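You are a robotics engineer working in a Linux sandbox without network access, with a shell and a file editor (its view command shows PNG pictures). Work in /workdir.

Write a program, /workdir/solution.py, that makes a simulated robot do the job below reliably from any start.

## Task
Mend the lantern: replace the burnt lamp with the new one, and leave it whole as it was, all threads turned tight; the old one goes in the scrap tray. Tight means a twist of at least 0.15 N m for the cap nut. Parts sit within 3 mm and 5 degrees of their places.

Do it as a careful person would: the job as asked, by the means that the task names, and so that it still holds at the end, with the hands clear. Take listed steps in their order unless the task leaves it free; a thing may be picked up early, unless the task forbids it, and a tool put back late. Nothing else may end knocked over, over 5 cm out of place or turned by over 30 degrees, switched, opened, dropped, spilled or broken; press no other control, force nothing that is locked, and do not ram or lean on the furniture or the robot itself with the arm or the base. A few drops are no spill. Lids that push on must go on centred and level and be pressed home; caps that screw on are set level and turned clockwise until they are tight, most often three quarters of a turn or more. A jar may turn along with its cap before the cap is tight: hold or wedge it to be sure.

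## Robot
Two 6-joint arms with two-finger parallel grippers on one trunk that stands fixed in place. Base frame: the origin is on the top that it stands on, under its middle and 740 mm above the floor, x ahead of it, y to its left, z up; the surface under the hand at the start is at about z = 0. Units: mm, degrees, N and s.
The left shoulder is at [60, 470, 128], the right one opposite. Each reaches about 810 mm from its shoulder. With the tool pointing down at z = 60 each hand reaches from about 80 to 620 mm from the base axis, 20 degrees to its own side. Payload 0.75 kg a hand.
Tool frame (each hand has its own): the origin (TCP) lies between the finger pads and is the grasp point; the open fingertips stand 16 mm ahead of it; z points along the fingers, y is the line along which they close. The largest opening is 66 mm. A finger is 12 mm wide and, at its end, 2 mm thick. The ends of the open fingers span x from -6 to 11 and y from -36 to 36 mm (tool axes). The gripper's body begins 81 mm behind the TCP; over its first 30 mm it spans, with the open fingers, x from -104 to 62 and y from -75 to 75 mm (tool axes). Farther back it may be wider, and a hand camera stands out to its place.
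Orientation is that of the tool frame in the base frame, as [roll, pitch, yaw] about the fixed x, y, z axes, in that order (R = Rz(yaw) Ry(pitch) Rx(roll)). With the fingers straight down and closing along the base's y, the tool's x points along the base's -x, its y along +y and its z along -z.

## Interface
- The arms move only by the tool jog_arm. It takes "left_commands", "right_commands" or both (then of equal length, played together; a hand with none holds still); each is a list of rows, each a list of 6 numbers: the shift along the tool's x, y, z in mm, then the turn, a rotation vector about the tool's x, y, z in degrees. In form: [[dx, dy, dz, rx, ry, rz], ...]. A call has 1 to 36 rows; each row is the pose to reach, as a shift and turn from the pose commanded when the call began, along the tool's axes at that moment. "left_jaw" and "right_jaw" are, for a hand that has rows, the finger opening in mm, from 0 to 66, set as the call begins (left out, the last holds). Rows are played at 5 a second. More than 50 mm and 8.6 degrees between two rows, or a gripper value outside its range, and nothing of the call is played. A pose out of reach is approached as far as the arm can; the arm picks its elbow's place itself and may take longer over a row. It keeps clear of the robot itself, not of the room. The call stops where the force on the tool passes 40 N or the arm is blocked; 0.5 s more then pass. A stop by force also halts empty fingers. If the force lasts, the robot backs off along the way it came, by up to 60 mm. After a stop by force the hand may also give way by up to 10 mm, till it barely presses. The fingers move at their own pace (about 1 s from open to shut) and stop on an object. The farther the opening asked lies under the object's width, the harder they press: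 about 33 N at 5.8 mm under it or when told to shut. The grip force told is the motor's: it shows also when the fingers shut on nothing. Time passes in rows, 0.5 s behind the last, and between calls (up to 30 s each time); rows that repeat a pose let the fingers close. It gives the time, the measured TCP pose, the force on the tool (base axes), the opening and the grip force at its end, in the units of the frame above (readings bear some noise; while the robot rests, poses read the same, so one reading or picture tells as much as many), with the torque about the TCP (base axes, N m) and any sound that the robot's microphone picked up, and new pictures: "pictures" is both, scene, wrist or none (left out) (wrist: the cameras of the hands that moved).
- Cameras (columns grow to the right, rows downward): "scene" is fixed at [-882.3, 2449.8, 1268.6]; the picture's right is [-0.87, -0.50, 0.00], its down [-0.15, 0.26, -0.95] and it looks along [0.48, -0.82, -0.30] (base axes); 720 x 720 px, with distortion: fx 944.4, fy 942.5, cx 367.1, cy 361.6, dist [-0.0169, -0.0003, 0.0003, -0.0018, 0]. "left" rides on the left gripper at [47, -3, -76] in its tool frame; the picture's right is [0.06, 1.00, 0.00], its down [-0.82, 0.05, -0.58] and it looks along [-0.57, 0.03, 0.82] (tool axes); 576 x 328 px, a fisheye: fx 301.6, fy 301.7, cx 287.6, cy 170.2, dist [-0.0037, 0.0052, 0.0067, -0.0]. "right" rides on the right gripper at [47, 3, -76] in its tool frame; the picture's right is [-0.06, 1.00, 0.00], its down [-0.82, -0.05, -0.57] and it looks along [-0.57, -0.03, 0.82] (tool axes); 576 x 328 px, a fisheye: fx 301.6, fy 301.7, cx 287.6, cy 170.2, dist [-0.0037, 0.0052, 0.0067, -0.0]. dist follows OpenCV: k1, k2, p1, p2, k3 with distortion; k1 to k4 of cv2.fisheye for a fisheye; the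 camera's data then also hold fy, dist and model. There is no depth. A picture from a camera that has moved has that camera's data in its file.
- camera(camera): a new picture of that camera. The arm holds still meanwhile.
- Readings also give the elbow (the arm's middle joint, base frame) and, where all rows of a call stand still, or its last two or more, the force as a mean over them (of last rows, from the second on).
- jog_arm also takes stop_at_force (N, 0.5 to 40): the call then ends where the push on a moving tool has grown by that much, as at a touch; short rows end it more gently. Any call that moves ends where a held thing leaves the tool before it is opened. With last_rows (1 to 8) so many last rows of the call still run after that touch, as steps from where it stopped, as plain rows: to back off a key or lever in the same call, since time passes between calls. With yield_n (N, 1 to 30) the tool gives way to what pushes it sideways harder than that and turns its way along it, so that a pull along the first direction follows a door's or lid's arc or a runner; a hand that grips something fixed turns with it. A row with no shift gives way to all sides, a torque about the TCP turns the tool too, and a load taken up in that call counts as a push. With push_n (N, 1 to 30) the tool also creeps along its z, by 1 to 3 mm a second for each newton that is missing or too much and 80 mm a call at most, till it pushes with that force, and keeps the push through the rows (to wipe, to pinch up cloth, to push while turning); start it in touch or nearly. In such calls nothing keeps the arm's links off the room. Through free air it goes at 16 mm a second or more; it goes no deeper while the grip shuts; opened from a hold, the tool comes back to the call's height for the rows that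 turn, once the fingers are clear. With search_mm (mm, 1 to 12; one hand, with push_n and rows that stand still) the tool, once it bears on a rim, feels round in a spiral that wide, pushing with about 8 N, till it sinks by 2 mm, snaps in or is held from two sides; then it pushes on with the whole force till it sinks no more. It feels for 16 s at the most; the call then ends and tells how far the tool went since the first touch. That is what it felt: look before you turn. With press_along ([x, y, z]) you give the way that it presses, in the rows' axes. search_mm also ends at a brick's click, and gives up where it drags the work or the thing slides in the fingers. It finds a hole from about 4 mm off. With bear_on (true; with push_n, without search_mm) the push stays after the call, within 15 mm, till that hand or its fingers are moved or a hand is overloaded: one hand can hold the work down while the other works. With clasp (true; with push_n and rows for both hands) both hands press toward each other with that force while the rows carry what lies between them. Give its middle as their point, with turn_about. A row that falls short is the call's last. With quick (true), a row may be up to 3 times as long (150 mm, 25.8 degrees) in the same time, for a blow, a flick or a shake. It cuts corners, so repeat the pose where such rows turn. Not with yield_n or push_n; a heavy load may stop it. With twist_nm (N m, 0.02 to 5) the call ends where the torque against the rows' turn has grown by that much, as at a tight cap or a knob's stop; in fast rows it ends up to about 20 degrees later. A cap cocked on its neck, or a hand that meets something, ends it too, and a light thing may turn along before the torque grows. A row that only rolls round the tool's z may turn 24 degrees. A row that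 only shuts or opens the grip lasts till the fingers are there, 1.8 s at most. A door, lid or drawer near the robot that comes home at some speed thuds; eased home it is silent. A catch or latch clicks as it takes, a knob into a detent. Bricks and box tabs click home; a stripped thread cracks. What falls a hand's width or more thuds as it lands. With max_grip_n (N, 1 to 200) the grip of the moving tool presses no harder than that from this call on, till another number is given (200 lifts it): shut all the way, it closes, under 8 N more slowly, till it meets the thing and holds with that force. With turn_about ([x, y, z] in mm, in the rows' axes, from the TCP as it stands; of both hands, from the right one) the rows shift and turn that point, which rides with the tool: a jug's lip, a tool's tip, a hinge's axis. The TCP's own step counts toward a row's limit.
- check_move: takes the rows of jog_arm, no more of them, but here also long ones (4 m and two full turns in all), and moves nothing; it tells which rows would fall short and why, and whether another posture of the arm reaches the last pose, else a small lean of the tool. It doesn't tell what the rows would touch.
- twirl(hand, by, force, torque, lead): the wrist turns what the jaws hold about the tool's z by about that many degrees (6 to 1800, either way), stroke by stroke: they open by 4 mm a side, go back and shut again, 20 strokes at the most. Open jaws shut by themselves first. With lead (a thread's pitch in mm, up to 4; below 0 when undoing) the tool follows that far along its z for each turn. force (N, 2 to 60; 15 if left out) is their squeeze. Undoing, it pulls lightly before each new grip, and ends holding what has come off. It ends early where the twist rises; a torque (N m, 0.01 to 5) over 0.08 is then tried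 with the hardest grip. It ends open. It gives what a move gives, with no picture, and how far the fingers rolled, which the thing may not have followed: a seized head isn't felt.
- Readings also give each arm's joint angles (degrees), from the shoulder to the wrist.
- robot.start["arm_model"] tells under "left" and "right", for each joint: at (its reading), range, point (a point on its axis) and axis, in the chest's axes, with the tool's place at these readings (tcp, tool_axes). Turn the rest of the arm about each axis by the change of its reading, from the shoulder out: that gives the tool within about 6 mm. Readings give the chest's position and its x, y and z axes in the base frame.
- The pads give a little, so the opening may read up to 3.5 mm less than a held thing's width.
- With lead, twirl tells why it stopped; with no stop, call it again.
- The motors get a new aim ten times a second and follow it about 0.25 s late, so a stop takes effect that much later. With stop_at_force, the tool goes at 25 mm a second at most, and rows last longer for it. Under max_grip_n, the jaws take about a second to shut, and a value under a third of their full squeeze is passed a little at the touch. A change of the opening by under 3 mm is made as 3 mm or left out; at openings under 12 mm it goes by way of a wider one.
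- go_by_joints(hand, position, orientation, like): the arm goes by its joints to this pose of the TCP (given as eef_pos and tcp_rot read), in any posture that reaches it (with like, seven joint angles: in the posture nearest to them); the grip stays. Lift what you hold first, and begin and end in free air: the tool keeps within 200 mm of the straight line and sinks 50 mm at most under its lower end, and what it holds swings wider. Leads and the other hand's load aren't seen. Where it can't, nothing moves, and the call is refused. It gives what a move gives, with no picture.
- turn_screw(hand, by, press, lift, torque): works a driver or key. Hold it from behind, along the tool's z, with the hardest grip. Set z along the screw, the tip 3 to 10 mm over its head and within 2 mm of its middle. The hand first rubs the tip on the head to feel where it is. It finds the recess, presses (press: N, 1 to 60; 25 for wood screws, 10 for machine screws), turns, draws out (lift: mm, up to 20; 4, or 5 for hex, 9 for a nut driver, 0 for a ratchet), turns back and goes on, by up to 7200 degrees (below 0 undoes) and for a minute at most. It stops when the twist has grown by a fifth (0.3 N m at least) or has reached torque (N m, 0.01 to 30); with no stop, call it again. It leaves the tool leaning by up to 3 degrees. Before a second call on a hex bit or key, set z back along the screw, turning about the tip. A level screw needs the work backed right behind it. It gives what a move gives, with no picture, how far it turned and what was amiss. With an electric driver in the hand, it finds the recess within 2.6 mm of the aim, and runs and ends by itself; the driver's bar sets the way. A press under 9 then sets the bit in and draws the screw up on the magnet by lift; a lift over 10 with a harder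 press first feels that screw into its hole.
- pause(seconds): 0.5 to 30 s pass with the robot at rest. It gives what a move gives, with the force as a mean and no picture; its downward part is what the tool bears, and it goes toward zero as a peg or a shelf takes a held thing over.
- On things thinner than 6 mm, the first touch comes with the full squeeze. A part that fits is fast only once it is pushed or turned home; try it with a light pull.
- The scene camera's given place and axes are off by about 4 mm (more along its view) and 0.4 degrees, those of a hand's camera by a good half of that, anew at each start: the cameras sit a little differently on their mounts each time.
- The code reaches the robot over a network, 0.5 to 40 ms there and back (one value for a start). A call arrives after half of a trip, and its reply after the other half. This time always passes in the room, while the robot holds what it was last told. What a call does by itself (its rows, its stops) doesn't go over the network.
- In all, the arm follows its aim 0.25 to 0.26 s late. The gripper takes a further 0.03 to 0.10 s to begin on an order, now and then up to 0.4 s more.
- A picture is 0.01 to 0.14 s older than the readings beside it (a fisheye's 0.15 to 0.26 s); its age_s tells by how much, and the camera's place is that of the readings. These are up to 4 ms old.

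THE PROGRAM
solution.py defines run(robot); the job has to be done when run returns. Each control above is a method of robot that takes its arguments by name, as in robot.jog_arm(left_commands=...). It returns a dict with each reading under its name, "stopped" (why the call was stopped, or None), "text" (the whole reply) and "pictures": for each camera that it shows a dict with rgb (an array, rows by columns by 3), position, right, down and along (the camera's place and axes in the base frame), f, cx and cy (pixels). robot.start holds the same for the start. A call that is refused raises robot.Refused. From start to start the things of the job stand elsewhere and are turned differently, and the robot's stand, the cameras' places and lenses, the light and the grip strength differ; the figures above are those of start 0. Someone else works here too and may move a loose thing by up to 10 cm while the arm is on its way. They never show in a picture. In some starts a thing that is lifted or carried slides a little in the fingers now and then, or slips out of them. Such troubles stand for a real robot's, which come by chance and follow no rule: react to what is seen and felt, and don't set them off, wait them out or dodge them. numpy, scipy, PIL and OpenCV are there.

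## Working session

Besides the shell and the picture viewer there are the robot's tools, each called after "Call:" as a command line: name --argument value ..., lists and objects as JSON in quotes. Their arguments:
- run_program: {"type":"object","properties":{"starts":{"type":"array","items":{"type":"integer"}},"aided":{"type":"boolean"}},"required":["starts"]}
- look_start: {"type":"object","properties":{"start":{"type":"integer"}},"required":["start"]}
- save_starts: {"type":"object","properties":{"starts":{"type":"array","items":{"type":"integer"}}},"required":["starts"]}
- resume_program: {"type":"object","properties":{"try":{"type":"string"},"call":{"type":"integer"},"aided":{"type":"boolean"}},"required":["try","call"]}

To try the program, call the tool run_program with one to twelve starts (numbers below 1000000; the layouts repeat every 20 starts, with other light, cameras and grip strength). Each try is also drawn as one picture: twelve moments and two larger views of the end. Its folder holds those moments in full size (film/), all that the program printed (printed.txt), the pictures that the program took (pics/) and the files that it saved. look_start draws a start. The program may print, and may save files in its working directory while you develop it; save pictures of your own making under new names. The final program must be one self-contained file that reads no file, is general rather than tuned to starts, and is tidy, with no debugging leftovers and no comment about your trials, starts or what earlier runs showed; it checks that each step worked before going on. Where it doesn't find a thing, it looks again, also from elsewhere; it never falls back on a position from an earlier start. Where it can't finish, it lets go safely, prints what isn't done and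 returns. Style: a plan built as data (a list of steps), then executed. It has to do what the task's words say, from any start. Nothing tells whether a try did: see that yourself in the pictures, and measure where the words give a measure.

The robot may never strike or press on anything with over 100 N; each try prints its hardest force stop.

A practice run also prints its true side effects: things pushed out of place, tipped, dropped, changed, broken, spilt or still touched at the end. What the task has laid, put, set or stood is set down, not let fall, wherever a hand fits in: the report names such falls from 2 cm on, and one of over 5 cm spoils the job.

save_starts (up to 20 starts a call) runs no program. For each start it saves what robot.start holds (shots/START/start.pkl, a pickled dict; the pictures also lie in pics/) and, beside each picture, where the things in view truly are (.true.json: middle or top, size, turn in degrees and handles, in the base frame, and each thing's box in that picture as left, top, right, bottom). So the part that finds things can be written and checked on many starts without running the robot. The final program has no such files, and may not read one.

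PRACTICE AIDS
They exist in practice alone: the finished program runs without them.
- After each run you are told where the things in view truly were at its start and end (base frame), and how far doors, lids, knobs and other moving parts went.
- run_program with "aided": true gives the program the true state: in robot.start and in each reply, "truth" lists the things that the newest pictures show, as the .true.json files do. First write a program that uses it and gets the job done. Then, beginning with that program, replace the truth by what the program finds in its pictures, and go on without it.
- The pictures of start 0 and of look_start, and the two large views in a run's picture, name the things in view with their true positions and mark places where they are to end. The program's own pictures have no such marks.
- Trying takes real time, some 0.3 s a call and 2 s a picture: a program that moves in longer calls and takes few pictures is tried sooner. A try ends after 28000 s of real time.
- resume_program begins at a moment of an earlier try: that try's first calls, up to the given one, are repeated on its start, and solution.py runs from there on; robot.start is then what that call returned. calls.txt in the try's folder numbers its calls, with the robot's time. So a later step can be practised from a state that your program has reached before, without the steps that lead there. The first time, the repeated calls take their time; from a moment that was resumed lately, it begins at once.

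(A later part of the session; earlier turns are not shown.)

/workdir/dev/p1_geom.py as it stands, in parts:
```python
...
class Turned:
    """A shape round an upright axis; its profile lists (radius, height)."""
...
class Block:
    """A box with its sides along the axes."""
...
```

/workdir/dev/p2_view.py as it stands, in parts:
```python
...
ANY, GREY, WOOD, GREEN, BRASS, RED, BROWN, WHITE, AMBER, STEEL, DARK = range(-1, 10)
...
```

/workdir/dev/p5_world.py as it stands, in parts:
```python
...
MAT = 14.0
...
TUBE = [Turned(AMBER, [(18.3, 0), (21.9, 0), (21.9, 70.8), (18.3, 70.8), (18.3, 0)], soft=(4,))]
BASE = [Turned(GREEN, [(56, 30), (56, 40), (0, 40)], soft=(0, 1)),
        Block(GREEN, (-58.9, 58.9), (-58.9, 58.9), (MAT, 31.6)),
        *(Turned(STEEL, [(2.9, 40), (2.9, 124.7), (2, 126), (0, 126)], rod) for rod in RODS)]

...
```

```bash
cd /workdir && cat dev/p4_eye.py dev/p5_world.py
```

```text
# ---------------------------------------------------------------- fitting shapes to a picture


def fit(view, scene, used, beliefs, reaches):
    """Shift the camera and the doubtful bodies till the used bodies' edges lie on the picture's.

    beliefs maps the view (first) and each doubtful body to its expected pose and covariance.
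    Returns the share of each body's outline that is found, and the picture's weight and pull on the camera.
    """
    movers = list(beliefs)
    size = 6 * len(movers)
    prior = np.zeros((size, size))
    for k, mover in enumerate(movers):
        prior[6 * k:6 * k + 6, 6 * k:6 * k + 6] = np.linalg.inv(beliefs[mover][1])
    scores = {}
    for reach in reaches:
        outlines = {body: view.outline(body, scene) for body in used}
        outlines = {body: outline for body, outline in outlines.items() if len(outline[0])}
        scale, scores = max(0.5, reach / 5), dict.fromkeys(used, 0.0)
        for turn in range(6):
            if turn % 3 == 0:
                matches = {body: view.match(carry(body.place, points), normals, paints, reach)
                           for body, (points, normals, paints, _) in outlines.items()}
            weight, pull = np.zeros((size, size)), np.zeros(size)
            for body, (points, normals, paints, density) in outlines.items():
                found, quality = matches[body]
                errors, by_camera, by_body = view.misfit(body, points, normals, found)
                slopes = np.hstack([by_camera if m is view else by_body * (m is body) for m in movers])
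                clear = paints[0] != paints[1]
                trust = density * quality * np.where(clear, 1, 0.5 * (reach <= 6)) / (4 * scale ** 2 + 4 * errors ** 2)
                weight += slopes.T @ (slopes * trust[:, None])
                pull += slopes.T @ (trust * errors)
                confirmed = density * np.minimum(1.5 * quality, 1) * (np.abs(errors) < 1.3)
                scores[body] = confirmed[clear].sum() / max(density[clear].sum(), 12)
            back = prior @ np.concatenate([step_between(m.place, beliefs[m][0]) for m in movers])
            change = np.linalg.solve(weight + prior, pull + back)
            for k, mover in enumerate(movers):
                mover.place = stepped(mover.place, change[6 * k:6 * k + 6])
    pull, back = pull - weight @ change, back - prior @ change
    shared = weight[:6, 6:] @ np.linalg.inv((weight + prior)[6:, 6:])
    return scores, weight[:6, :6] - shared @ weight[6:, :6], pull[:6] - shared @ (pull + back)[6:]


def sight_fingers(arm, picture):
    """Learn where the camera sits on the hand from the outline of the empty fingers."""
    view, given = View(picture, arm.mount), arm.given_mount
    shares = np.linspace(0.15, 0.85, 11)[:, None]
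    lines = np.vstack([(FINGER_LINES + (0, arm.opening / 2, 0)) * (1, side, 1) for side in (-1, 1)])
    points = np.vstack([a + shares * (b - a) for a, b in lines])
    ahead = points + 0.1 * np.repeat(unit(lines[:, 1] - lines[:, 0]), len(shares), 0)
    inside = np.sign(points) * (0, arm.opening / 2 + 8, 0) + (0, 0, -12)
    hand, prior = Body("hand", [], np.eye(4)), np.diag(ERROR_SPREAD[MOUNT] ** -2.0)
    for reach in (22, 16, 10, 5, 3, 3):
        pixels = view.pixels(points)
        normals = unit(view.pixels(ahead) - pixels)[:, ::-1] * (1, -1)
        normals *= np.sign(((pixels - view.pixels(inside)) * normals).sum(1))[:, None]
        found, quality = view.match(points, normals, np.tile([[DARK], [ANY]], len(points)), reach)
        outer, inner = sample(view.rgb, np.array([found + 3 * normals, found - 3 * normals])).mean(2)
        for _ in range(3):
            errors, slopes, _ = view.misfit(hand, points, normals, found)
            trust = quality * ramp(outer - inner, 20, 50) / (max(0.5, reach / 6) ** 2 + errors ** 2)
            weight = slopes.T @ (slopes * trust[:, None])
            pull = slopes.T @ (trust * errors) + prior @ step_between(view.place, given)
            view.place = stepped(view.place, np.linalg.solve(weight + prior, pull))
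    if (trust > 2).sum() > 24:
        arm.mount_sightings.append((view.place, weight / 2))
        arm.refit()


# ---------------------------------------------------------------- the things
# The board's frame has its origin on the work top, under the middle of the lantern's jig; x points away from the robot.

MAT = 14.0
MAT_SPAN = ((-104.4, 222.7), (-427.7, 427.7))
RODS = ((0, 48), (0, -48))
HOLDER = upright(-55, -125, 19.3)
TRAY_FLOOR = 4.0

NUT = [Turned(BRASS, [(0, 0), (6.6, 0), (6.6, 9), (11, 9), (11, 22.1), (0, 22.1)])]
HOOD = [Turned(GREEN, [(0, 1.9), (70.6, 1.9), (63.4, 13.9), (29.8, 13.9), (12.9, 27.6), (12.9, 44.9), (0, 50)]),
        *(Turned(ANY, [(3.8, 13.92), (0, 13.92)], rod) for rod in RODS)]
RING = [Turned(GREEN, [(22.9, 11), (56, 11), (64.8, 1.8), (57.5, 13.8), (27.4, 13.8), (27.4, 38.9), (22.9, 38.9),
                       (22.9, 11)], soft=(0, 1, 7)),
        *(Turned(GREEN, [(6.9, 13.8), (6.9, 38.9), (4.25, 38.9)], rod) for rod in RODS),
        *(Turned(ANY, [(4.25, 38.9), (0, 38.9)], rod, soft=(0,)) for rod in RODS)]
TUBE = [Turned(AMBER, [(18.3, 0), (21.9, 0), (21.9, 70.8), (18.3, 70.8), (18.3, 0)], soft=(4,))]
BASE = [Block(GREEN, (-58.9, 58.9), (-58.9, 58.9), (MAT, 31.6)),
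        Turned(GREEN, [(56, 30), (56, 40), (0, 40)], soft=(0, 1)),
        *(Turned(STEEL, [(2.9, 40), (2.9, 124.7), (2, 126), (0, 126)], rod) for rod in RODS)]


def lamp_shapes(sides, top):
    return [Turned(sides, [(6, 9), (11.25, 9), (11.25, 61.8), (10.2, 63), (7, 63)], soft=(0,)),
            Turned(top, [(7, 63), (0, 63)], soft=(0,)), Turned(ANY, [(0, 0), (6, 0), (6, 9)], soft=(2,))]


def both_ways(paint, across, along, heights):
    """Four like walls round a square."""
    walls = [np.array(across) * side for side in (-1, 1)]
    return [Block(paint, *spans, heights) for wall in walls for spans in ((wall, along), (along, wall))]


def edgeless(block):
    block.points = block.tangents = np.zeros((0, 3))
    return block


TRAY = [edgeless(Block(RED, (-53, 53), (-53, 53), (0, TRAY_FLOOR))), *both_ways(RED, (50, 55), (-50, 50), (0, 28))]
BOARD = [edgeless(Block(WOOD, (-300, 300), (-700, 700), (-10, 0))), Block(GREY, *MAT_SPAN, (MAT - 0.1, MAT), 10),
         Block(WOOD, (-74.8, -35.2), (-144.8, -105.2), (MAT, 25.6)),
         *(wall for span in ((-68.3, -39), (-11.6, 11.6), (39, 68.3))
           for wall in both_ways(WOOD, (60.8, 68.3), span, (MAT, 22.2)))]


class Part(Body):
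    """A part of the lantern.

    seat: its place on the base. hold, width: height of the grip over its foot, and its width there.
    entries: heights over the seat at which it meets another part, and that part. store: where it waits.
    """

    def __init__(self, name, shapes, seat, hold=0, width=0, entries=(), store=None):
        super().__init__(name, shapes, upright(*seat))
        self.seat, self.hold, self.width, self.entries, self.store = self.place, hold, width, entries, store
        self.radius, self.height = shapes[0].profile.max(0)
        self.last_seen = None  # where it was, while its place is not known

    @property
    def middle(self):
        return carry(self.place, self.height / 2 * UP)

    def lying(self, bearing):
        """Its pose when it lies on its side round the origin, with its top toward this bearing."""
        return upright(yaw=bearing) @ pose((-self.height / 2, 0, self.radius), (0, 90, 0))

    def rests(self):
        """The poses in which it can come to rest round the origin."""
        if not self.is_round:
            return [np.eye(4)]
        if self.shapes is TUBE:
            return [np.eye(4), *map(self.lying, range(45, 225, 15))]
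        return [np.eye(4), pose(self.height * UP, (0, 180, 0)), *map(self.lying, range(0, 360, 15))]

    def grips(self, slanted):
        """Poses of the tool, in its frame, that hold it: straight from its top, or slanted by its waist."""
        yaws = (-120, -90, -60, 60, 90, 120) if self.shapes is RING else range(0, 360, 45)
        if not slanted:
            return [pointing(0, 0, self.hold, yaw) @ upright(x=0 if self.shapes is NUT else -2) for yaw in yaws]
        return [pointing(0, 0, 0.72 * self.height, yaw, side * lean) @ pose((-3.4, 0, -9.5))
                for yaw in yaws for side in (-1, 1) for lean in (25, 35, 45, 55, 90, 135)]


def make_parts():
    parts = [
        Part("base", BASE, (0, 0, 0)),
        Part("lower ring", RING, (0, 0, 45)),
        Part("burnt lamp", lamp_shapes(BROWN, STEEL), (0, 0, 33.6), 65.5, 22.5, store=(90, -120)),
        Part("new lamp", lamp_shapes(WHITE, BRASS), (0, 0, 33.6), 66, 22.5, [(9, "base")], (90, -120)),
        Part("tube", TUBE, (0, 0, 40.5), 67, 43.8, [(43.5, "lower ring"), (15.5, "base")], (0, 265)),
        Part("upper ring", RING, (0, 0, 73), 37, 54.8, [(42, "base"), (27.5, "tube")], (110, 185)),
        Part("hood", HOOD, (0, 0, 101), 42, 25.8, [(14, "base")], (110, 340)),
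        Part("left nut", NUT, (*RODS[0], 115), 24, 21, [(11, "base")], (-55, 140)),
        Part("right nut", NUT, (*RODS[1], 115), 24, 21, [(11, "base")], (-55, 195)),
    ]
    return {part.name: part for part in parts}


# ---------------------------------------------------------------- room for the hand

HAND = np.array([[(-25, 0, -102), (24, 76, -81)], [(20, 0, -92), (62, 13, -68)],
                 [(-30, 0, -230), (30, 30, -95)], [(-118, 0, -150), (-25, 26, -100)]], float)
FINGER = np.array([[(-29, 5, -81), (17, 55, -36)],
                   *([(-1.5 - 0.36 * up, 0, 16 - up), (8.3 + 0.2 * up, 2.2 + 0.42 * up, 22 - up)] for up in range(6, 49, 6))])


def hand_boxes(opening):
    """The half of the hand on the side of the tool's y."""
    return np.vstack([HAND, FINGER + (0, opening / 2, 0)])


def corners_of(boxes, tool):
    corners = [(box[i, 0], side * box[1, 1], box[k, 2]) for box in boxes for i in (0, 1) for k in (0, 1)
               for side in (-1, 1)]
    return carry(tool, corners)


def points_of(bodies):
    return np.vstack([carry(body.place, body.points) for body in bodies])


def clearance(tool, opening, points):
    """The least distance from the hand, as it comes to this pose, to the points, the mat and what stands round it."""
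    x, _, z = corners_of(HAND, tool).T
    least = min((z - MAT).min(), (MAT_SPAN[0][1] + 0.4 * z - x).min(), (x - MAT_SPAN[0][0] + 140).min())
    boxes = hand_boxes(opening)[:, :, None]
    for way in [*(raised(tool, up) for up in range(0, 141, 20)), *(tool @ upright(z=-back) for back in (20, 42))]:
        local = carry(inverse(way), points)
        local[:, 1] = np.abs(local[:, 1])
        local = local[(local[:, 1] < 120) & (local[:, 2] < 30)]
        least = length(local - np.clip(local, boxes[:, 0], boxes[:, 1])).min(initial=least)
    return least
```

```bash
cd /workdir && cat dev/p6_search.py dev/p7_job.py
```

```text
# ---------------------------------------------------------------- searching a picture


def patches(mask, smallest):
    """The pixels of each patch of the mask, largest first."""
    count, labels, stats, _ = cv2.connectedComponentsWithStats(mask.astype(np.uint8))
    order = sorted(range(1, count), key=lambda label: -stats[label, cv2.CC_STAT_AREA])
    return [np.argwhere(labels == label)[:, ::-1] for label in order if stats[label, cv2.CC_STAT_AREA] >= smallest]


def lantern_guesses(view):
    """Places of the whole lantern that suit the picture: two brass patches, a rod's spacing apart, on green."""
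    brass = cv2.morphologyEx((view.paints[BRASS] * view.free > 0.8).astype(np.uint8), cv2.MORPH_CLOSE, np.ones((3, 3)))
    nuts = []
    for patch in patches(cv2.morphologyEx(brass, cv2.MORPH_OPEN, np.ones((4, 4))), 60):
        middle, radius = cv2.minEnclosingCircle(view.on_level(patch, 130)[:, :2].astype(np.float32))
        if 7 < radius < 24:
            nuts.append(np.array(middle))
    guesses = []
    for left in nuts:
        for right in nuts:
            x, y = left - right
            if y > abs(x) and abs(np.hypot(x, y) - 96) < 15:
                place = upright(*(left + right) / 2, yaw=np.degrees(np.arctan2(-x, y)))
                hood = view.pixels(carry(place, [(across, 0, 120) for across in range(-50, 51, 10)]))
                guesses.append((sample(view.paints[GREEN], hood[None]).mean(), place))
    return [place for green, place in sorted(guesses, key=lambda guess: -guess[0]) if green > 0.5]


def tray_guesses(view):
    """Places of the tray that suit the picture: a red square of its size."""
    guesses = []
    for patch in patches(view.paints[RED] * view.free > 0.5, 400):
        middle, sides, yaw = cv2.minAreaRect(view.on_level(patch, MAT + 26)[:, :2].astype(np.float32))
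        if 92 < min(sides) and max(sides) < 150:
            guesses.append(upright(*middle, MAT, wrapped(yaw, 90)))
    return guesses


def unexplained(view, scene):
    """The pixels whose colour is not the usual one of what should be there."""
    rows, columns = np.mgrid[1:view.free.shape[0]:3, 1:view.free.shape[1]:3]
    paints = cast(scene, view.place[:3, 3], view.rays(np.c_[columns.ravel(), rows.ravel()]))[1].reshape(rows.shape)
    mask = np.zeros(view.free.shape, bool)
    for paint, leeway in ((GREY, 0.04), (WOOD, 0.13), (GREEN, 0.2), (RED, 0.3)):
        area = cv2.resize((paints == paint).astype(np.float32), view.free.shape[::-1]) * view.free > 0.99
        if area.sum() > 300:
            red, blue, bright = view.tones[:, area]
            mask[area] = ((np.hypot(red - np.median(red), blue - np.median(blue)) > leeway)
                          | (bright > 1.1 * np.percentile(bright, 85)))
    return mask


def silhouette(pixels):
    """The convex hull of the pixels, its area and its middle."""
    hull = cv2.convexHull(pixels.astype(np.float32))
    moments = cv2.moments(hull)
    return hull, moments["m00"], np.array([moments["m10"], moments["m01"]]) / max(moments["m00"], 1e-6)


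def part_guesses(view, scene, part):
    """Poses in which the part would cover a patch of its paint that nothing known explains, the best fit first."""
    mask = unexplained(view, scene) & ((view.paints[part.shapes[0].paint] > 0.3) | (view.tones[2] > 225))
    mask = cv2.medianBlur(mask.astype(np.uint8), 3)
    mask = cv2.morphologyEx(cv2.morphologyEx(mask, cv2.MORPH_CLOSE, np.ones((7, 7))), cv2.MORPH_OPEN, np.ones((7, 7)))
    eye, guesses = view.place[:3, 3], []
    for patch in patches(mask, 80)[:10]:
        hull, area, middle = silhouette(patch)
        ray = view.rays([middle])
        behind = eye[2] + ray[0, 2] * min(cast(scene, eye, ray)[0][0], 2000)
        for level in {0.0, MAT, round(max(behind, 0), 1)}:
            for rest in part.rests():
                height = level + carry(rest, part.height / 2 * UP)[2]
                spot = aim = view.on_level(middle, height)[:2]
                for _ in range(2):
                    place = upright(*spot, level) @ rest
                    outline, size, centre = silhouette(view.pixels(carry(place, part.points)))
                    spot = spot + aim - view.on_level(centre, height)[:2]
                common = cv2.intersectConvexConvex(hull, outline)[0]
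                guesses.append((common / (area + size - common), spot, level, place))
    guesses = sorted((guess for guess in guesses if guess[0] > 0.3), key=lambda guess: -guess[0])
    return [place for _, spot, level, place in guesses[:60]
            if spot[0] < MAT_SPAN[0][1] and abs(cast(scene, np.r_[spot, level + 10], -UP[None])[0][0] - 10) < 5]


def turn_to_holes(view, part, most):
    """Turn a ring or the hood about its axis, by so many degrees at most, till its holes lie on dark spots."""
    yaws = np.arange(-most, most, 1.5)
    circle = np.array([upright(yaw=yaw)[:3, 0] for yaw in range(0, 360, 45)])
    middles = np.vstack([carry(upright(yaw=yaw), [(*rod, part.shapes[-1].profile[0, 1]) for rod in RODS]) for yaw in yaws])
    inner, outer = (view.pixels(carry(part.place, middles[:, None] + radius * circle)) for radius in (1.8, 5.6))
    contrast = np.log((sample(view.tones[2], outer).min(1) + 6) / (sample(view.tones[2], inner).mean(1) + 6))
    contrast = (contrast * sample(view.free, outer).min(1)).reshape(-1, 2).sum(1)
    if contrast.max() > 0.25:
        part.place = part.place @ upright(yaw=yaws[contrast.argmax()])
    return contrast


# ---------------------------------------------------------------- the job

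HEADING = -90.0  # the working hand's camera looks to the robot's right, where it can
GUARD = {"stop_at_force": 22.0}
WIDE, NEAR = (30, 30, 20, 12, 6, 3), (12, 6, 3)  # how far edges are looked for, in pixels, round by round
LOOKOUTS = {"left": [(230, 80, 290, 0, 12), (230, 10, 290, -20, 20), (230, 190, 290, 0, 12), (150, 80, 290, 0, 12),
                     (320, 100, 290, -20, 20), (200, 130, 290, -40, 10)],
            "right": [(-30, -100, 260, 70, 22), (-90, -70, 260, 40, 22), (0, -170, 260, 90, 22),
                      (30, -130, 260, 100, 22)]}
ROUNDS = {"left": [(-70, 0, 260, 0), (-100, -90, 185, 0), (-40, -60, 205, 70), (-90, 60, 175, 0), (-60, 115, 150, -60),
                   (80, 90, 200, -130), (0, 90, 230, -90)],
          "right": [(-20, -160, 225, 90, 5), (30, -135, 165, 110, 10), (-90, -80, 170, 50, 15), (0, -135, 140, 90, 30)]}
RESTS = {"left": (-20, 230, 260, HEADING), "right": (-40, -500, 260, 30)}
STROKE = 165.0  # the wrist rolls this far to either side
THREAD = 5.9  # turns, of 1 mm each, by which a nut runs down its rod
TIGHT, TIGHT_ENOUGH = 0.28, 0.2  # N m over the twist of a running nut
NUDGES = [(0, 0), (0, 0), (0.8, 0), (-0.8, 0), (0, 0.8), (0, -0.8), (1, 1), (-1, -1), (1, -1), (-1, 1)]


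class Job:
    """The left arm does the work; the right one holds the lantern down while the lamp is pulled."""

    def __init__(self, robot):
        self.arm, self.helper = Arm(robot, "left"), Arm(robot, "right")
        self.board, self.tray = Body("board", BOARD, np.eye(4)), Body("tray", TRAY)
        self.parts = make_parts()
        self.parts["new lamp"].place = HOLDER
        self.base = self.parts["base"]
        self.held, self.grip = None, None  # the part that is carried, and its pose in the tool's frame

    # -- what is known

    def scene(self):
        if self.held:
            self.held.place = self.arm.tool @ self.grip
        return [body for body in (self.board, self.tray, *self.parts.values()) if body.place is not None]

    def obstacles(self, *but):
        return points_of(body for body in self.scene() if body not in (self.held, *but))

    def seat_of(self, part):
        return upright(*self.base.place[:2, 3], yaw=yaw_of(self.base.place)) @ part.seat

    def off_seat(self, part):
        return part.place[:3, 3] - self.seat_of(part)[:3, 3]

    def is_on_lantern(self, part):
        return part is not self.held and length(self.off_seat(part)[:2]) < 12

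    def turns_up(self, nut):
        """By how many turns, at least, the nut stands over its seat."""
        return np.clip(self.off_seat(nut)[2] - 1.3, 0, THREAD)

    def is_seated(self, part):
        turned = 0 if part.is_round else wrapped(yaw_of(part.place) - yaw_of(self.base.place), 180)
        return length(self.off_seat(part)) < 2.6 and tilt_of(part.place) < 3 and abs(turned) < 4

    # -- looking

    def view_of(self, arm, picture):
        view = View(picture, arm.camera_belief()[0])
        view.hide_fingers(arm.mount, arm.opening, 3)
        return view

    def match(self, arm, view, doubts, sure=(), reaches=NEAR):
        """Fit the doubted bodies to the view. Gives each body's score, and what the view tells of the camera."""
        beliefs = {view: arm.camera_belief(), **{body: (body.place, doubt) for body, doubt in doubts.items()}}
        view.place = beliefs[view][0]
        scores, *lesson = fit(view, self.scene(), [*sure, *doubts], beliefs, reaches)
        return scores, lesson

    def look(self, doubts, reaches=NEAR):
        """Take a picture and measure the doubted bodies in it. Gives the view and the bodies that it shows."""
        view = self.view_of(self.arm, self.arm.picture())
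        before = {body: body.place for body in doubts}
        scores, lesson = self.match(self.arm, view, doubts, [self.board], reaches)
        if scores[self.board] > 0.4:
            self.arm.learn(view.place, *lesson)
        seen = [body for body in doubts if scores[body] > 0.35]
        for body in set(doubts) - set(seen):
            body.place = before[body]
        return view, seen

    def take_bearings(self, arm, picture, reaches):
        """Learn the arm's errors from a picture of things whose places are known."""
        if len(arm.mount_sightings) < 3:
            sight_fingers(arm, picture)
        view = self.view_of(arm, picture)
        known = [self.board, *filter(self.is_on_lantern, self.parts.values())]
        scores, lesson = self.match(arm, view, {}, known, reaches)
        good = scores.pop(self.board) > 0.4 and max(scores.values()) > 0.5
        if good:
            arm.learn(view.place, *lesson)
        return good

    def inspect(self, part):
        """Look down on the part's seat and measure all that is on the lantern."""
        x, y = part.seat[:2, 3]
        self.cross(pointing(x, y + 20, max(165, self.obstacles()[:, 2].max() + 30), HEADING), jaw=66)
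        doubts = {other: other.doubt(1, 0.2, 0.2, 1) for other in self.parts.values() if self.is_on_lantern(other)}
        if part in doubts:
            doubts[part] = part.doubt(2, 3, 2, 2)
        seen = part in self.look(doubts)[1]
        if "lamp" in part.name and length(self.off_seat(part)) < 4 and tilt_of(part.place) < 4:
            part.place = self.seat_of(part)
        return seen

    def find(self, part):
        """Look at the part from above."""
        if self.is_on_lantern(part):
            if self.inspect(part):
                return
        else:
            x, y = part.place[:2, 3]
            self.cross(self.arm.within_reach(pointing(x, y + 10, 165, HEADING)), jaw=66)
            if self.look({part: part.doubt(4, 0.3, 0.5, 6)})[1]:
                return
        raise Trouble(f"the {part.name} is not to be seen")

    def see_held(self):
        """Measure how the part sits in the fingers."""
        view, part = self.view_of(self.arm, self.arm.picture()), self.held
        part.place = self.arm.tool @ self.grip
        scores, _ = self.match(self.arm, view, {part: part.doubt(1.5, 1.5, 2.5, 3)}, reaches=(8, 5, 3))
        if scores[part] > 0.35:
            self.grip = self.arm.mount @ inverse(view.place) @ part.place

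    # -- moving

    def overhang(self, tool):
        """How far the hand or its load hangs below the TCP."""
        points = corners_of(hand_boxes(self.arm.opening), tool)
        if self.held:
            points = np.vstack([points, points_of([Body("load", self.held.shapes, tool @ self.grip)])])
        return tool[2, 3] - points[:, 2].min()

    def way_to(self, target):
        """Up, across over everything, and down."""
        top, start = self.obstacles()[:, 2].max() + 18, self.arm.tool
        if length(target[:2, 3] - start[:2, 3]) < 5 and length(step_between(start, target)[3:]) < 10:
            return [target]
        return [*(self.arm.at_least(tool, top + self.overhang(tool)) for tool in (start, target)), target]

    def cross(self, target, **options):
        self.arm.travel(*self.way_to(target), **options)

    def choose(self, options, opening, *but):
        """Of (drawback, tool pose) pairs, the best one that is in reach and leaves room round the hand."""
        points, best, merit = self.obstacles(*but), None, -np.inf
        for drawback, tool in sorted(options, key=lambda option: option[0]):
            if 12 - drawback <= merit:
                break
            room = min(clearance(tool, opening, points), 12)
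            if room > 2 and room - drawback > merit and self.arm.reaches(*self.way_to(tool)):
                best, merit = tool, room - drawback
        if best is None:
            raise Trouble("the hand has no room there")
        return best

    # -- handling

    def close_on(self, part):
        self.arm.grip(0)
        if not part.width - 3.5 < self.arm.opening < part.width + 2:
            raise Trouble(f"the fingers missed the {part.name}")

    def let_go(self):
        self.arm.relax()
        self.scene()
        self.held = None
        self.arm.grip(min(66, self.arm.opening + 11))
        self.arm.in_free_air()

    def approach(self, part, heading=HEADING, roll=None):
        """Bring the open fingers round an upright part, after a last look from close by."""
        arm, jaw = self.arm, min(66, part.width + 11)
        if part.is_round:
            part.place = part.place @ upright(yaw=-yaw_of(part.place))
        yaws = range(0, 360, 45) if part.shapes is not RING else (-120, -90, -60, 60, 90, 120)
        middle = upright(x=0 if part.shapes is NUT else -2)
        grips = [part.place @ pointing(0, 0, part.hold, yaw) @ middle for yaw in yaws]
        target = self.choose([(abs(wrapped(heading_of(grip) - heading)) / 30, grip) for grip in grips], jaw, part)
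        hold = inverse(part.place) @ target
        self.cross(raised(target, 42), jaw=jaw)
        if not self.is_on_lantern(part) and not self.look({part: part.doubt(3, 0.2, 0.5, 5)})[1]:
            raise Trouble(f"the {part.name} has been moved")
        target = part.place @ hold
        if roll is not None:
            arm.roll_to(roll)
            target = pointing(*target[:3, 3], heading_of(arm.tool))
        arm.travel(raised(target, 22), pace=12)
        arm.settle(raised(target, 22), across=1.5, along=3)
        arm.travel(target, pace=5, **GUARD)
        arm.settle(target, across=0.7)

    def carry_off(self, part):
        """Draw the gripped part straight up till it is free."""
        self.held, self.grip = part, inverse(self.arm.tool) @ part.place
        height = 10 + max(gap for gap, _ in part.entries or [(10, None)])
        self.arm.travel(raised(self.arm.tool, height), pace=5)
        if self.arm.upward_force < -12:
            raise Trouble(f"the {part.name} is stuck")
        self.see_held()

    def pick(self, part):
        self.approach(part)
        self.close_on(part)
        self.carry_off(part)

    def placings(self, place, yaws):
        """Options for the tool that put the held part at this place."""
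        tools = [place @ upright(yaw=yaw) @ inverse(self.grip) for yaw in yaws]
        return [(abs(wrapped(heading_of(tool) - HEADING)) / 30, tool) for tool in tools]

    def set_down(self, tool):
        """Carry the part to where this pose of the tool sets it down, and let go."""
        place = tool @ self.grip
        self.cross(raised(tool, 25))
        self.see_held()
        tool = place @ inverse(self.grip)
        self.arm.travel(raised(tool, 8), raised(tool, -3), pace=4)
        self.let_go()
        self.arm.travel(raised(self.arm.tool, 30), pace=10)

    def store(self):
        part, place = self.held, upright(*self.held.store, MAT)
        self.set_down(self.choose(self.placings(place, range(0, 360, 15)), self.arm.opening + 11))
        part.place = upright(*part.place[:2, 3], MAT, yaw_of(part.place))

    def insert(self):
        """Lower the held part onto its seat. At each entry it is lined up in the air and dipped in."""
        arm, part = self.arm, self.held
        yaws = range(0, 360, 15 if part.is_round else 180)
        goal = self.choose(self.placings(self.seat_of(part), yaws), min(66, arm.opening + 11)) @ self.grip
        self.cross(raised(goal @ inverse(self.grip), part.entries[0][0] + 12))
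        for gap, name in part.entries:
            aside = np.clip(self.off_seat(self.parts[name])[:2], -1, 1)
            for count, nudge in enumerate(NUDGES):
                if count < 2:
                    self.see_held()
                entry = upright(*(aside + nudge), gap) @ goal @ inverse(self.grip)
                arm.travel(raised(entry, 4), pace=5)
                arm.settle(raised(entry, 2.5), across=0.4)
                arm.dip(8)
                if arm.tool[2, 3] < entry[2, 3] - 2.5:
                    break
                arm.travel(raised(entry, 6), pace=5)
            else:
                raise Trouble(f"the {part.name} does not go onto the {name}")
        rest = raised(entry, THREAD - gap if part.shapes is NUT else -gap)
        arm.travel(raised(rest, -2), pace=4, **GUARD)
        if arm.tool[2, 3] > rest[2, 3] + 3:
            raise Trouble(f"the {part.name} does not go down")

    # -- the steps of the plan

    def rest(self, side):
        arm = self.arm if side == "left" else self.helper
        arm.travel(arm.at_least(arm.tool, 220), pointing(*RESTS[side]))

    def make_room(self):
        self.helper.travel(pointing(250, -420, 280))

    def find_lantern(self, side):
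        """Search for the lantern with one hand's camera, then learn that arm's errors on a round of it."""
        arm = self.arm if side == "left" else self.helper
        base = np.eye(4) if side == "left" else self.arm.base
        for lookout in LOOKOUTS[side]:
            arm.start_learning(base)
            arm.travel(arm.at_least(arm.tool, 250), pointing(*lookout), jaw=66)
            picture = arm.picture()
            for guess in lantern_guesses(self.view_of(arm, picture)):
                arm.start_learning(inverse(guess) @ base)
                if self.take_bearings(arm, picture, WIDE):
                    return self.go_round(arm)
        arm.start_learning(base)
        raise Trouble("the lantern is not to be seen")

    def go_round(self, arm):
        for stop in ROUNDS[arm.side]:
            target = pointing(*stop)
            arm.travel(*(arm.at_least(tool, 205) for tool in (arm.tool, target)), target)
            if not self.take_bearings(arm, arm.picture(), WIDE[1:]) and len(arm.sightings) < 2:
                break
        if len(arm.sightings) < len(ROUNDS[arm.side]):
            raise Trouble("the pictures of the lantern do not agree")
        self.rest(arm.side)

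    def find_tray(self):
        lookouts = [(-40, -150, 230, -90, 25), (-60, -80, 230, -130, 15), (20, -130, 230, -60, 25), (-80, 0, 230, 180),
                    (0, 200, 260, 0), (0, 150, 260, 90)]
        for lookout in lookouts:
            if not self.arm.reaches(*self.way_to(pointing(*lookout))):
                continue
            self.cross(pointing(*lookout))
            view, _ = self.look({})
            for self.tray.place in tray_guesses(view):
                if self.match(self.arm, view, {self.tray: spread(15, 4, 4, 10)}, reaches=WIDE)[0][self.tray] > 0.45:
                    return
            self.tray.place = None
        raise Trouble("the scrap tray is not to be seen")

    def take_off(self, name):
        part = self.parts[name]
        self.find(part)
        if self.is_on_lantern(part):
            self.unscrew(part) if part.shapes is NUT else self.pick(part)
            self.store()
            self.find(part)

    def regrip(self, nut, roll):
        arm = self.arm
        self.let_go()
        arm.roll_to(roll)
        arm.settle(pointing(*carry(nut.place, nut.hold * UP), heading_of(arm.tool)), across=0.8)
        self.close_on(nut)

    def unscrew(self, nut):
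        arm, seat = self.arm, self.seat_of(nut)
        turns = self.turns_up(nut)
        nut.place = upright(*carry(nut.place, 18 * UP)[:2], seat[2, 3] + turns)
        self.approach(nut, roll=-STROKE)
        self.close_on(nut)
        while True:
            arm.roll_to(STROKE)
            turns += 2 * STROKE / 360
            nut.place[2, 3] = seat[2, 3] + min(turns, THREAD)
            if turns > THREAD + 0.25:
                before = arm.tool
                arm.ease_to(arm.command + arm.lift_by(10))
                if arm.tool[2, 3] > before[2, 3] + 3.5 and arm.upward_force > -7.5:
                    nut.place = arm.tool @ inverse(before) @ nut.place
                    return self.carry_off(nut)
            if turns > THREAD + 1.5:
                raise Trouble(f"the {nut.name} does not come off")
            self.regrip(nut, -STROKE)

    def hold_lantern(self):
        """The helper takes the lower ring by its near sleeve."""
        helper = self.helper
        self.rest("left")
        helper.travel(pointing(0, -200, 200, 90, 30), pointing(0, -130, 135, 90, 30), jaw=66)
        self.take_bearings(helper, helper.picture(), NEAR)
        target = self.base.place @ pointing(0, -54, 81, 90, 50)
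        helper.travel(target @ upright(z=-55), target @ upright(z=-30), jaw=30)
        self.take_bearings(helper, helper.picture(), NEAR)
        helper.travel(target, pace=8)
        helper.settle(target, across=1.2, along=2)
        helper.grip(0)
        if not 10 < helper.opening < 16:
            raise Trouble("the right hand missed the lantern")

    def release_lantern(self):
        helper = self.helper
        helper.relax()
        helper.grip(30)
        helper.in_free_air()
        helper.travel(helper.tool @ upright(z=-50), pace=15)
        helper.travel(pointing(0, -200, 200, 90, 30))
        self.rest("right")

    def pull_out(self, lamp):
        arm = self.arm
        try:
            self.hold_lantern()
            self.approach(lamp, heading=45)
            self.close_on(lamp)
            self.helper.press((0, 13, -20))
            before, step = arm.tool, arm.lift_by(20) / 20
            for _ in range(9):
                if "pop" in arm.ease_to(arm.command + 2.5 * step)["text"]:
                    break
            else:
                raise Trouble(f"the {lamp.name} does not come out")
            self.held, self.grip = lamp, inverse(before) @ lamp.place
            arm.in_free_air()
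            arm.travel(raised(before, 25), pace=6)
        finally:
            if not self.held:
                arm.relax()
            self.release_lantern()

    def scrap(self, name):
        lamp = self.parts[name]
        self.find_tray()
        self.find(lamp)
        self.pull_out(lamp)
        self.see_held()
        options = []
        for lean in (50, 60, 40, 70):
            for yaw in range(-180, 180, 15):
                tool = pointing(0, 0, 0, yaw, lean)
                foot = carry(self.tray.place, (0, 0, TRAY_FLOOR + 5)) + carry(upright(yaw=yaw), (28, 0, 0))
                tool = pose(foot - (tool @ self.grip)[:3, 3]) @ tool
                outward = foot - carry(self.arm.base, self.arm.pivots[0])
                askew = wrapped(yaw - np.degrees(np.arctan2(outward[1], outward[0])))
                options.append((abs(lean - 52) / 10 + abs(askew) / 20, tool))
        self.set_down(self.choose(options, 33))
        lamp.place = self.tray.place @ pose((30, 0, 15), (0, -90, 0))

    def put_on(self, name):
        part = self.parts[name]
        self.inspect(part)
        if self.is_seated(part):
            return
        self.find(part)
        self.pick(part)
        self.insert()
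        if "lamp" in name:
            for force in range(6, 37, 5):
                if "snap" in self.arm.press(-force * UP)["text"]:
                    break
            else:
                raise Trouble(f"the {name} does not snap in")
        else:
            self.arm.press(-6 * UP)
        self.let_go()
        self.arm.travel(raised(self.arm.tool, 30), pace=10)
        if not self.inspect(part) or not self.is_seated(part):
            raise Trouble(f"the {name} does not sit right")

    def run_down(self, nut, turns):
        """Turn the gripped nut clockwise, at last in short steps, till it is tight or the fingers slip."""
        arm, seat = self.arm, self.seat_of(nut)
        running, twist, anchor = [0.05], 0.0, None
        arm.press(-4 * UP)
        while twist < TIGHT and turns > -2.5:
            nut.place = raised(seat, max(turns, 0))
            if arm.command[5] < 1 - STROKE:
                self.regrip(nut, STROKE)
                arm.press(-4 * UP)
                anchor = None
            step = min(4 if twist > 0.07 else max(14, (turns - 0.3) * 360), arm.command[5] + STROKE)
            reply = arm.roll_to(arm.command[5] - step, **({"twist_nm": 0.2} if step > 14 else {}))
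            turns = 0 if reply["stopped"] else turns - step / 360
            felt = arm.twist - np.median(running)
            if felt < 0.07 and twist < 0.12:
                running.append(arm.twist)
                twist, anchor = felt, None
                continue
            twist = max(twist, felt)
            anchor = arm.tool[:2, 3] if anchor is None else anchor
            if length(arm.tool[:2, 3] - anchor) > 1.5:
                break
        return twist

    def screw_on(self, name):
        nut = self.parts[name]
        self.inspect(nut)
        if self.is_on_lantern(nut):
            turns = self.turns_up(nut)
            self.approach(nut, roll=STROKE)
            self.close_on(nut)
        else:
            self.find(nut)
            self.pick(nut)
            self.insert()
            self.held, turns = None, THREAD
        twist = self.run_down(nut, turns)
        self.let_go()
        self.arm.travel(raised(self.arm.tool, 35), pace=10)
        if not self.inspect(nut) or not self.is_seated(nut) or twist < TIGHT_ENOUGH:
            raise Trouble(f"the {name} is not tight")

    def recover(self):
        """After a step that went wrong: put down what is still held, and get the hand clear."""
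        arm = self.arm
        if not arm.sightings:
            return
        arm.relax()
        if self.held and arm.opening > self.held.width - 5 and self.held.store:
            return self.store()
        self.let_go()
        arm.travel(raised(arm.tool, 25), arm.at_least(arm.tool, 185), pace=10)


PLAN = [
    ("make room for the left hand", Job.make_room),
    ("find the lantern", Job.find_lantern, "left"),
    ("show it to the right hand", Job.find_lantern, "right"),
    ("find the scrap tray", Job.find_tray),
    ("take the left nut off", Job.take_off, "left nut"),
    ("take the right nut off", Job.take_off, "right nut"),
    ("take the hood off", Job.take_off, "hood"),
    ("take the upper ring off", Job.take_off, "upper ring"),
    ("take the tube out", Job.take_off, "tube"),
    ("lay the burnt lamp in the scrap tray", Job.scrap, "burnt lamp"),
    ("put the new lamp in", Job.put_on, "new lamp"),
    ("put the tube back", Job.put_on, "tube"),
    ("put the upper ring back", Job.put_on, "upper ring"),
    ("put the hood back", Job.put_on, "hood"),
    ("screw the left nut tight", Job.screw_on, "left nut"),
    ("screw the right nut tight", Job.screw_on, "right nut"),
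    ("take the hand clear", Job.rest, "left"),
]
ATTEMPTS = 3


def carry_out(job, robot, text, action, *arguments):
    """Try one step of the plan till it has worked; tells whether it has."""
    for _ in range(ATTEMPTS):
        try:
            action(job, *arguments)
            return True
        except (Trouble, robot.Refused) as trouble:
            print(f"{text}: {trouble}")
        try:
            job.recover()
        except (Trouble, robot.Refused) as trouble:
            print(f"getting clear: {trouble}")
    return False


def run(robot):
    job = Job(robot)
    for number, step in enumerate(PLAN):
        if not carry_out(job, robot, *step):
            print("Not done:", "; ".join(text for text, *_ in PLAN[number:]))
            return
    print("The lantern is mended.")
```

```bash
cd /workdir && cat dev/h.py dev/dry.py dev/t_holes.py dev/v.py
```

```text
# ======== practice harness (never part of the final file): logs only
import pickle, traceback, time, glob, copy
np.set_printoptions(precision=2, suppress=True, linewidth=250)
LOG=[]; SHOTS=[]; STATES=[]; _f=open('dbg.txt','w'); _t0=time.time(); RESUME=None; UPTO=99; FILM=False; _print=print
def say(*a): _print('#%d'%len(LOG),*a,file=_f,flush=True)
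def print(*a): say('PRINT',*a); _print(*a)
def p6(T): return np.r_[T[:3,3],np.degrees(np.arcsin(np.clip(T[:2,2],-1,1)))*np.sign(T[2,2]),heading_of(T)].round(1)
class Spy:
    def __init__(s,r): s._r=r; s.start=r.start; s.Refused=r.Refused; s.truth=r.start.get('truth'); s.pic=None
    def __getattr__(s,n):
        def f(**kw):
            try: res=getattr(s._r,n)(**kw)
            except s.Refused as e: say('   >> REFUSED',e); raise
            LOG.append((n,kw,{k:v for k,v in res.items() if k not in('pictures','truth')}))
            if res.get('pictures'):
                s.truth=res.get('truth'); s.pic=(len(LOG),kw.get('camera'),{k:v for k,v in list(res['pictures'].values())[0].items() if k!='rgb'})
                cv2.imwrite('p%04d.png'%len(LOG),list(res['pictures'].values())[0]['rgb'][...,::-1]); LOG[-1][2]['truth']=s.truth
            extra=[l for l in res['text'].split('\n') if not l.startswith(('left_','right_','chest','time_s','left joints allow','right joints allow','taken','head pan'))]
            if extra: say('   >>',n,' | '.join(extra)[:300])
            return res
        return f
ORIGIN=[None]
def true_of(robot,body):
    if not robot.truth: return ''
    for t in robot.truth:
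        if t['name']=='lantern repair board': ORIGIN[0]=np.array([t['centre'][0]-60,t['centre'][1],0])
    key={'base':'base','lower ring':'ring','upper ring':'ring','left nut':'nut','right nut':'nut','tray':'tray','board':'zz'}.get(body.name,body.name)
    c=[t for t in robot.truth if key in t['name'] and 'centre' in t]
    if not c or ORIGIN[0] is None or body.place is None: return ''
    mid=carry(body.place,(0,0,{'base':70,'ring':19.5,'nut':11.2,'tray':14,'hood':25,'tube':35.5}.get(key,31.5)))
    t=min(c,key=lambda t:length(np.array(t['centre'])-ORIGIN[0]-mid)); return 'TRUE-me %s tilt %s'%((np.array(t['centre'])-ORIGIN[0]-mid).round(1),t['tilt'])
def state(arm,tag=''):
    r=arm.reply; s=arm.side; say(tag,s[0],'t',r['time_s'],p6(arm.tool),'F',r[s+'_contact_force'],'Tz',r[s+'_torque'][2],'w',r[s+'_grip_width'],r[s+'_finger_force'],'q6 %.0f'%arm.joints[5])
_match=Job.match
def match(self,arm,view,doubts,*a,**k):
    cam=arm.camera_belief()[0]; sc,lesson=_match(self,arm,view,doubts,*a,**k); R=arm.robot
    say('look',len(SHOTS),arm.side[0],step_between(cam,view.place).round(1),' '.join('%s %.2f'%(b.name,s) for b,s in sc.items() if b not in doubts and s>0))
    for b in doubts:
        if sc[b]>.05 or len(doubts)==1: say('     ',b.name,'%.2f'%sc[b],p6(b.place),true_of(R,b))
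    SHOTS.append(dict(call=R.pic[0],side=arm.side,pic=R.pic[2],place=view.place,model=cam,mount=arm.mount,opening=arm.opening,truth=R.truth,held=self.held and self.held.name,doubts={b.name:d for b,d in doubts.items()},
        scores={b.name:s for b,s in sc.items()},bodies={b.name:b.place.copy() for b in [self.tray,*self.parts.values()] if b.place is not None}))
    return sc,lesson
Job.match=match
def traced(cls,name,after):
    f=getattr(cls,name,None)
    if f is None: return
    def g(self,*a,**k):
        n=len(LOG); r=f(self,*a,**k); after(self,len(LOG)-n,*a); return r
    setattr(cls,name,g)
traced(Arm,'settle',lambda s,n,T,*a: n and say('settle',n,step_between(s.tool,T).round(1)))
for _n in ('dip','grip','roll_to','ease_to','travel'): traced(Arm,_n,lambda s,n,*a,_n=_n: state(s,_n))
traced(Job,'see_held',lambda s,n,*a: s.held and say('   grip',p6(s.grip@upright(z=s.held.hold))))
_rd=Job.run_down
def run_down(s,*a):
    t=_rd(s,*a); say('TWIST %.2f'%t); return t
Job.run_down=run_down
traced(Job,'go_round',lambda s,n,arm: say('errors',arm.errors))
def snapshot(job):
    R=job.arm.robot; job.arm.robot=job.helper.robot=None
    d=dict(arms=[{k:(list(x) if isinstance(x,list) else x) for k,x in vars(a).items() if k!='reply'} for a in (job.arm,job.helper)],parts={b.name:b.place for b in [job.tray,*job.parts.values()]},call=len(LOG),
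        rest={k:v for k,v in vars(job).items() if k not in('arm','helper','board','tray','parts','base','held','grip')})
    job.arm.robot=job.helper.robot=R; return copy.deepcopy(d)
def resumed(robot,run,number):
    d=glob.glob(f'/workdir/runs/{run}*')[0]; s=[s for s in pickle.load(open(d+'/states.pkl','rb')) if s['step']==number][0]; LOG.extend(pickle.load(open(d+'/log.pkl','rb'))[:s['call']])
    robot.start=pickle.load(open('/workdir/shots/0/start.pkl','rb')); job=Job(robot)
    for a,v in zip((job.arm,job.helper),s['arms']): vars(a).update(v); a.robot=robot; a.reply=[r for n,k,r in LOG if 'left_eef_pos' in r][-1]
    for b in [job.tray,*job.parts.values()]: b.place=s['parts'][b.name]
    vars(job).update(s['rest']); return job
def before_step(job,number): pass
def run(robot):
    robot=Spy(robot)
    try:
        job=resumed(robot,*RESUME) if RESUME else Job(robot)
        for number,step in enumerate(PLAN[:UPTO]):
            if RESUME and number<RESUME[1]: continue
            say('=== STEP',number,step[0],'real %.0f cpu %.0f'%(time.time()-_t0,time.process_time())); STATES.append({**snapshot(job),'step':number}); before_step(job,number)
            if not carry_out(job,robot,*step): print('Not done from',number); break
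        else: print('done')
        say('=== END real %.0f cpu %.0f'%(time.time()-_t0,time.process_time()))
    except Exception: say(traceback.format_exc()); _print(traceback.format_exc()[-500:])
    finally:
        for n,x in (('log',LOG),('shots',SHOTS),('states',STATES)): pickle.dump(x,open(n+'.pkl','wb'))
# kinematic dry run: no pictures, no physics. catches coding and reach errors
import glob,pickle,sys,time
exec(''.join(open(f).read() for f in sorted(glob.glob('/workdir/dev/p[1-9]_*.py'))))
np.set_printoptions(precision=1,suppress=True,linewidth=200)
class R:
    class Refused(Exception): pass
for start,L,tray in ((0,(290,110),(-142,-157,10,-8)),(3,(290,60),(-25,-260,14,0)),(3,(290,60),(-25,-355,14,0)),(1,(290,110),(30,-175,14,0))):
    R.start=pickle.load(open(f'/workdir/shots/{start}/start.pkl','rb')); N=[0,0.,0]; J=[None]; rolled=[0]
    def play(self,cs,jaw=None,**o):
        last=self.chain(self.command)[0]
        for c in cs:
            T=self.chain(c)[0]; d=step_between(last,T); last=T
            assert length(d[:3])<50 and (length(d[3:])<8.6 or (length(d[:5])<.3 and abs(d[5])<24)),d
        rolled[0]+=max(0,self.command[5]-cs[-1][5])*(self.opening<22)
        self.joints=self.command=cs[-1]; self.reply=dict(self.reply,text='pop snap',left_torque=[0,0,.05+max(0,rolled[0]-2150)*.01]); N[0]+=1; N[1]+=.5+.2*len(cs)
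        if jaw is not None: self.reply[self.side+'_grip_width']=jaw or 13
        return self.reply
    Arm.play=play; Arm.press=lambda s,f: play(s,[s.joints])
    def picture(s): N[2]+=1; return R.start['pictures'][s.side]
    Arm.picture=picture; sight_fingers=lambda *a:0; Arm.learn=lambda s,*a:s.sightings.append(0)
    Arm.settle=lambda s,T,**k: play(s,[s.solve(T,s.joints)])
    def match(self,arm,view,doubts,sure=(),reaches=0): J[0]=self; self.scene(); return {b:1 for b in [*doubts,*sure]},(0,0)
    Job.match=match
    def close_on(self,part): self.arm.grip(part.width)
    Job.close_on=close_on
    if not hasattr(Job,'_i'):
        Job._i=Job.insert; Job._c=Job.choose
    def insert(self): rolled[0]=0; self._i(); self.arm.travel(raised(self.arm.tool,2))
    def choose(self,o,op,*but): T=self._c(o,op,*but); out.append('%.0f/%.0f/%.0f'%(heading_of(T),180-tilt_of(T),clearance(T,op,self.obstacles(*but)))); return T
    Job.insert=insert; Job.choose=choose; out=[]
    lantern_guesses=lambda v:[upright(*L) if J[0] is None else np.eye(4)]; tray_guesses=lambda v:[upright(*tray)]
    t=time.time(); run(R); print(start,N,round(time.time()-t),' '.join(out))
exec(open('/workdir/dev/v.py').read().split("if __name__")[0])
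for d in sorted(glob.glob('/workdir/runs/025_start*')):
    S=shots('025/'+d.split('start')[1]); out=[]
    for i,s in enumerate(S):
        for n in ('hood','upper ring'):
            if list(s['doubts'])==[n] and s['scores'][n]>.5:
                v,W=rebuild(s); P=W[n].place; c=turn_to_holes(v,W[n],90); y=np.arange(-90,90,1.5)
                out.append('%s%s %.0f:%.1f/%.1f'%(n[0],'H' if s['held'] else '',y[c.argmax()],c[abs(y)<4].max(),c[abs(y)>6].max()))
    print(d[-2:],' '.join(out))
# offline viewer:  python3 dev/v.py raw|fit SCALE RUN_startS:idx[,idx] ...
import glob,pickle,sys
exec(''.join(open(f).read() for f in sorted(glob.glob('/workdir/dev/p[1-9]_*.py'))))
np.set_printoptions(precision=2, suppress=True, linewidth=200)
_s=open('/workdir/dev/ba.py').read(); exec(_s[_s.index('def draw'):_s.index('def adjust')])
def shots(run):
    d=glob.glob(f'/workdir/runs/{run.replace("/","_start")}')[0]; S=pickle.load(open(d+'/shots.pkl','rb'))
    for s in S: s['dir']=d
    return S
def rebuild(s):
    v=View({**s['pic'],'rgb':cv2.imread(s['dir']+'/p%04d.png'%s['call'])[...,::-1]},s['place']); v.hide_fingers(s['mount'],s['opening'],3)
    W={'board':Body('board',BOARD,np.eye(4)),'tray':Body('tray',TRAY),**make_parts()}; W={k:b for k,b in W.items() if k=='board' or k in s['bodies']}
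    for k,p in s['bodies'].items(): W[k].place=p
    return v,W
def p6(T): return np.r_[T[:3,3],np.degrees(np.arcsin(np.clip(T[:2,2],-1,1)))*np.sign(T[2,2]),heading_of(T)].round(1)
if __name__=='__main__':
    mode,sc=sys.argv[1],float(sys.argv[2]); ims=[]
    for a in sys.argv[3:]:
        r,idx,*name=a.split(':'); S=shots(r)
        for i in map(int,idx.split(',')):
            v,W=rebuild(S[i]); crop=(carry(W[name[0]].place,(0,0,getattr(W[name[0]],'hold',0)*.75)),(400,400)) if name else None
            ims.append(draw(v,list(W.values()) if mode=='fit' else [],sc,crop,text=f'{r}:{i}'))
    sheet(ims,min(len(ims),1740//ims[0].shape[1]))
```

```bash
cd /workdir && python3 - <<'E'
s=open('dev/p5_world.py').read()
old='''BASE = [Block(GREEN, (-58.9, 58.9), (-58.9, 58.9), (MAT, 31.6)),
        Turned(GREEN, [(56, 30), (56, 40), (0, 40)], soft=(0, 1)),
'''
new='''BASE = [Turned(GREEN, [(56, 30), (56, 40), (0, 40)], soft=(0, 1)),
        Block(GREEN, (-58.9, 58.9), (-58.9, 58.9), (MAT, 31.6)),
'''
assert old in s
open('dev/p5_world.py','w').write(s.replace(old,new))
E
python3 dev/t_holes.py | sed 's/0\././g'
```

```text
t0 hH -52:-.3/.0 hH -32:-.1/.0 h 0:2.2/-.0 uH 0:2.2/.0 uH 0:2.2/.0 u 0:2.2/-.2
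t1 hH -90:-.3/.0 hH -90:-.1/.0 h 0:2.0/-.0 uH 0:2.2/.0 uH 0:2.3/.0 u 0:2.0/-.2
10 hH -33:-.3/.0 hH -33:-.1/.0 h 0:2.0/-.0 uH 0:2.2/.0 uH 0:2.3/.0 u 0:2.1/-.2
11 hH -88:-.3/.0 hH -88:-.1/.0 h 0:2.1/-.0 uH 0:2.3/.0 uH 0:2.3/.0 u 0:2.1/-.2 u 0:2.2/-.2 u 0:2.1/.0 uH 0:2.1/.0 uH 0:2.2/.0 uH 0:2.2/.0 h 0:2.1/-.0 h 0:2.4/.0 hH -51:-.1/.0 hH -39:-.3/.0
12 hH -40:-.3/.0 hH -40:-.0/.0 h 0:2.2/-.0 uH 0:2.1/.1 uH 0:2.2/.0 u 0:2.0/-.2 u 0:2.1/-.2 u 0:2.2/.0 uH 0:2.2/.0 uH 0:2.2/.0 uH 0:2.2/.0 uH 0:2.3/.0 h 0:2.2/-.0 h 0:2.5/.0 hH -90:-.1/.0 hH -90:-.3/.0
13 hH -88:-.3/.0 hH -88:-.0/.0 h 0:2.1/-.0 uH 0:2.1/.0 uH 0:2.3/.0 u 0:2.1/-.2
14 hH -90:-.3/.0 hH -90:-.1/.0 h 0:2.0/-.0 uH 0:2.2/.0 uH 0:2.3/.0 u 0:2.2/-.1 u 0:2.0/-.1 u 0:2.2/.0 uH 0:2.3/.0 uH 0:2.3/.0 uH 0:2.2/.0 h 0:2.0/-.0 h 0:2.4/.0 hH -36:-.1/.0 hH -36:-.3/.0
15 hH -39:-.3/.0 hH -39:-.1/.0 h 0:2.3/-.0 uH 0:2.3/.0 uH 0:2.4/.0 u 0:2.2/-.2 u 0:2.2/-.2
t2 hH -90:-.3/.0 hH -90:-.1/.0 h 0:1.6/-.0 uH 0:2.2/.0 uH 0:2.2/.0 u 0:1.9/-.2 u 0:1.9/-.2 u 0:2.0/.0 uH 0:2.2/.0 uH 0:2.2/.0 uH 0:2.2/.0 h 0:1.6/-.0 h 0:2.3/.0 hH -36:-.1/.0 hH -36:-.3/.0
t3 hH -54:-.3/.0 hH -52:-.1/.0 h 0:2.1/-.0 uH 0:2.2/.0 uH 0:2.3/.0 u 0:2.2/-.2
t4 hH -90:-.4/.0 hH -90:-.1/.0 h 0:2.1/-.0 uH 0:2.4/.0 uH 0:2.3/.0 u 0:2.1/-.2 u 0:2.0/-.1 u 0:2.2/.0 uH 0:2.2/.0 uH 0:2.3/.0 uH 0:2.2/.0 h 0:2.1/-.0 h 0:2.5/.0 hH -90:-.1/.0 hH -90:-.3/.0
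t9 hH -88:-.3/.0 hH -88:-.1/.0 h 0:2.1/-.0 uH 0:2.2/.0 uH 0:2.3/.0 u 0:2.1/-.1 u 0:2.0/-.1 u 0:2.2/.0 uH 0:2.2/.0 uH 0:2.3/.0 uH 0:2.3/.0 uH 0:2.3/.0 h 0:2.0/-.0 h 0:2.4/.0 hH -38:-.1/.0 hH -90:-.3/.0
```

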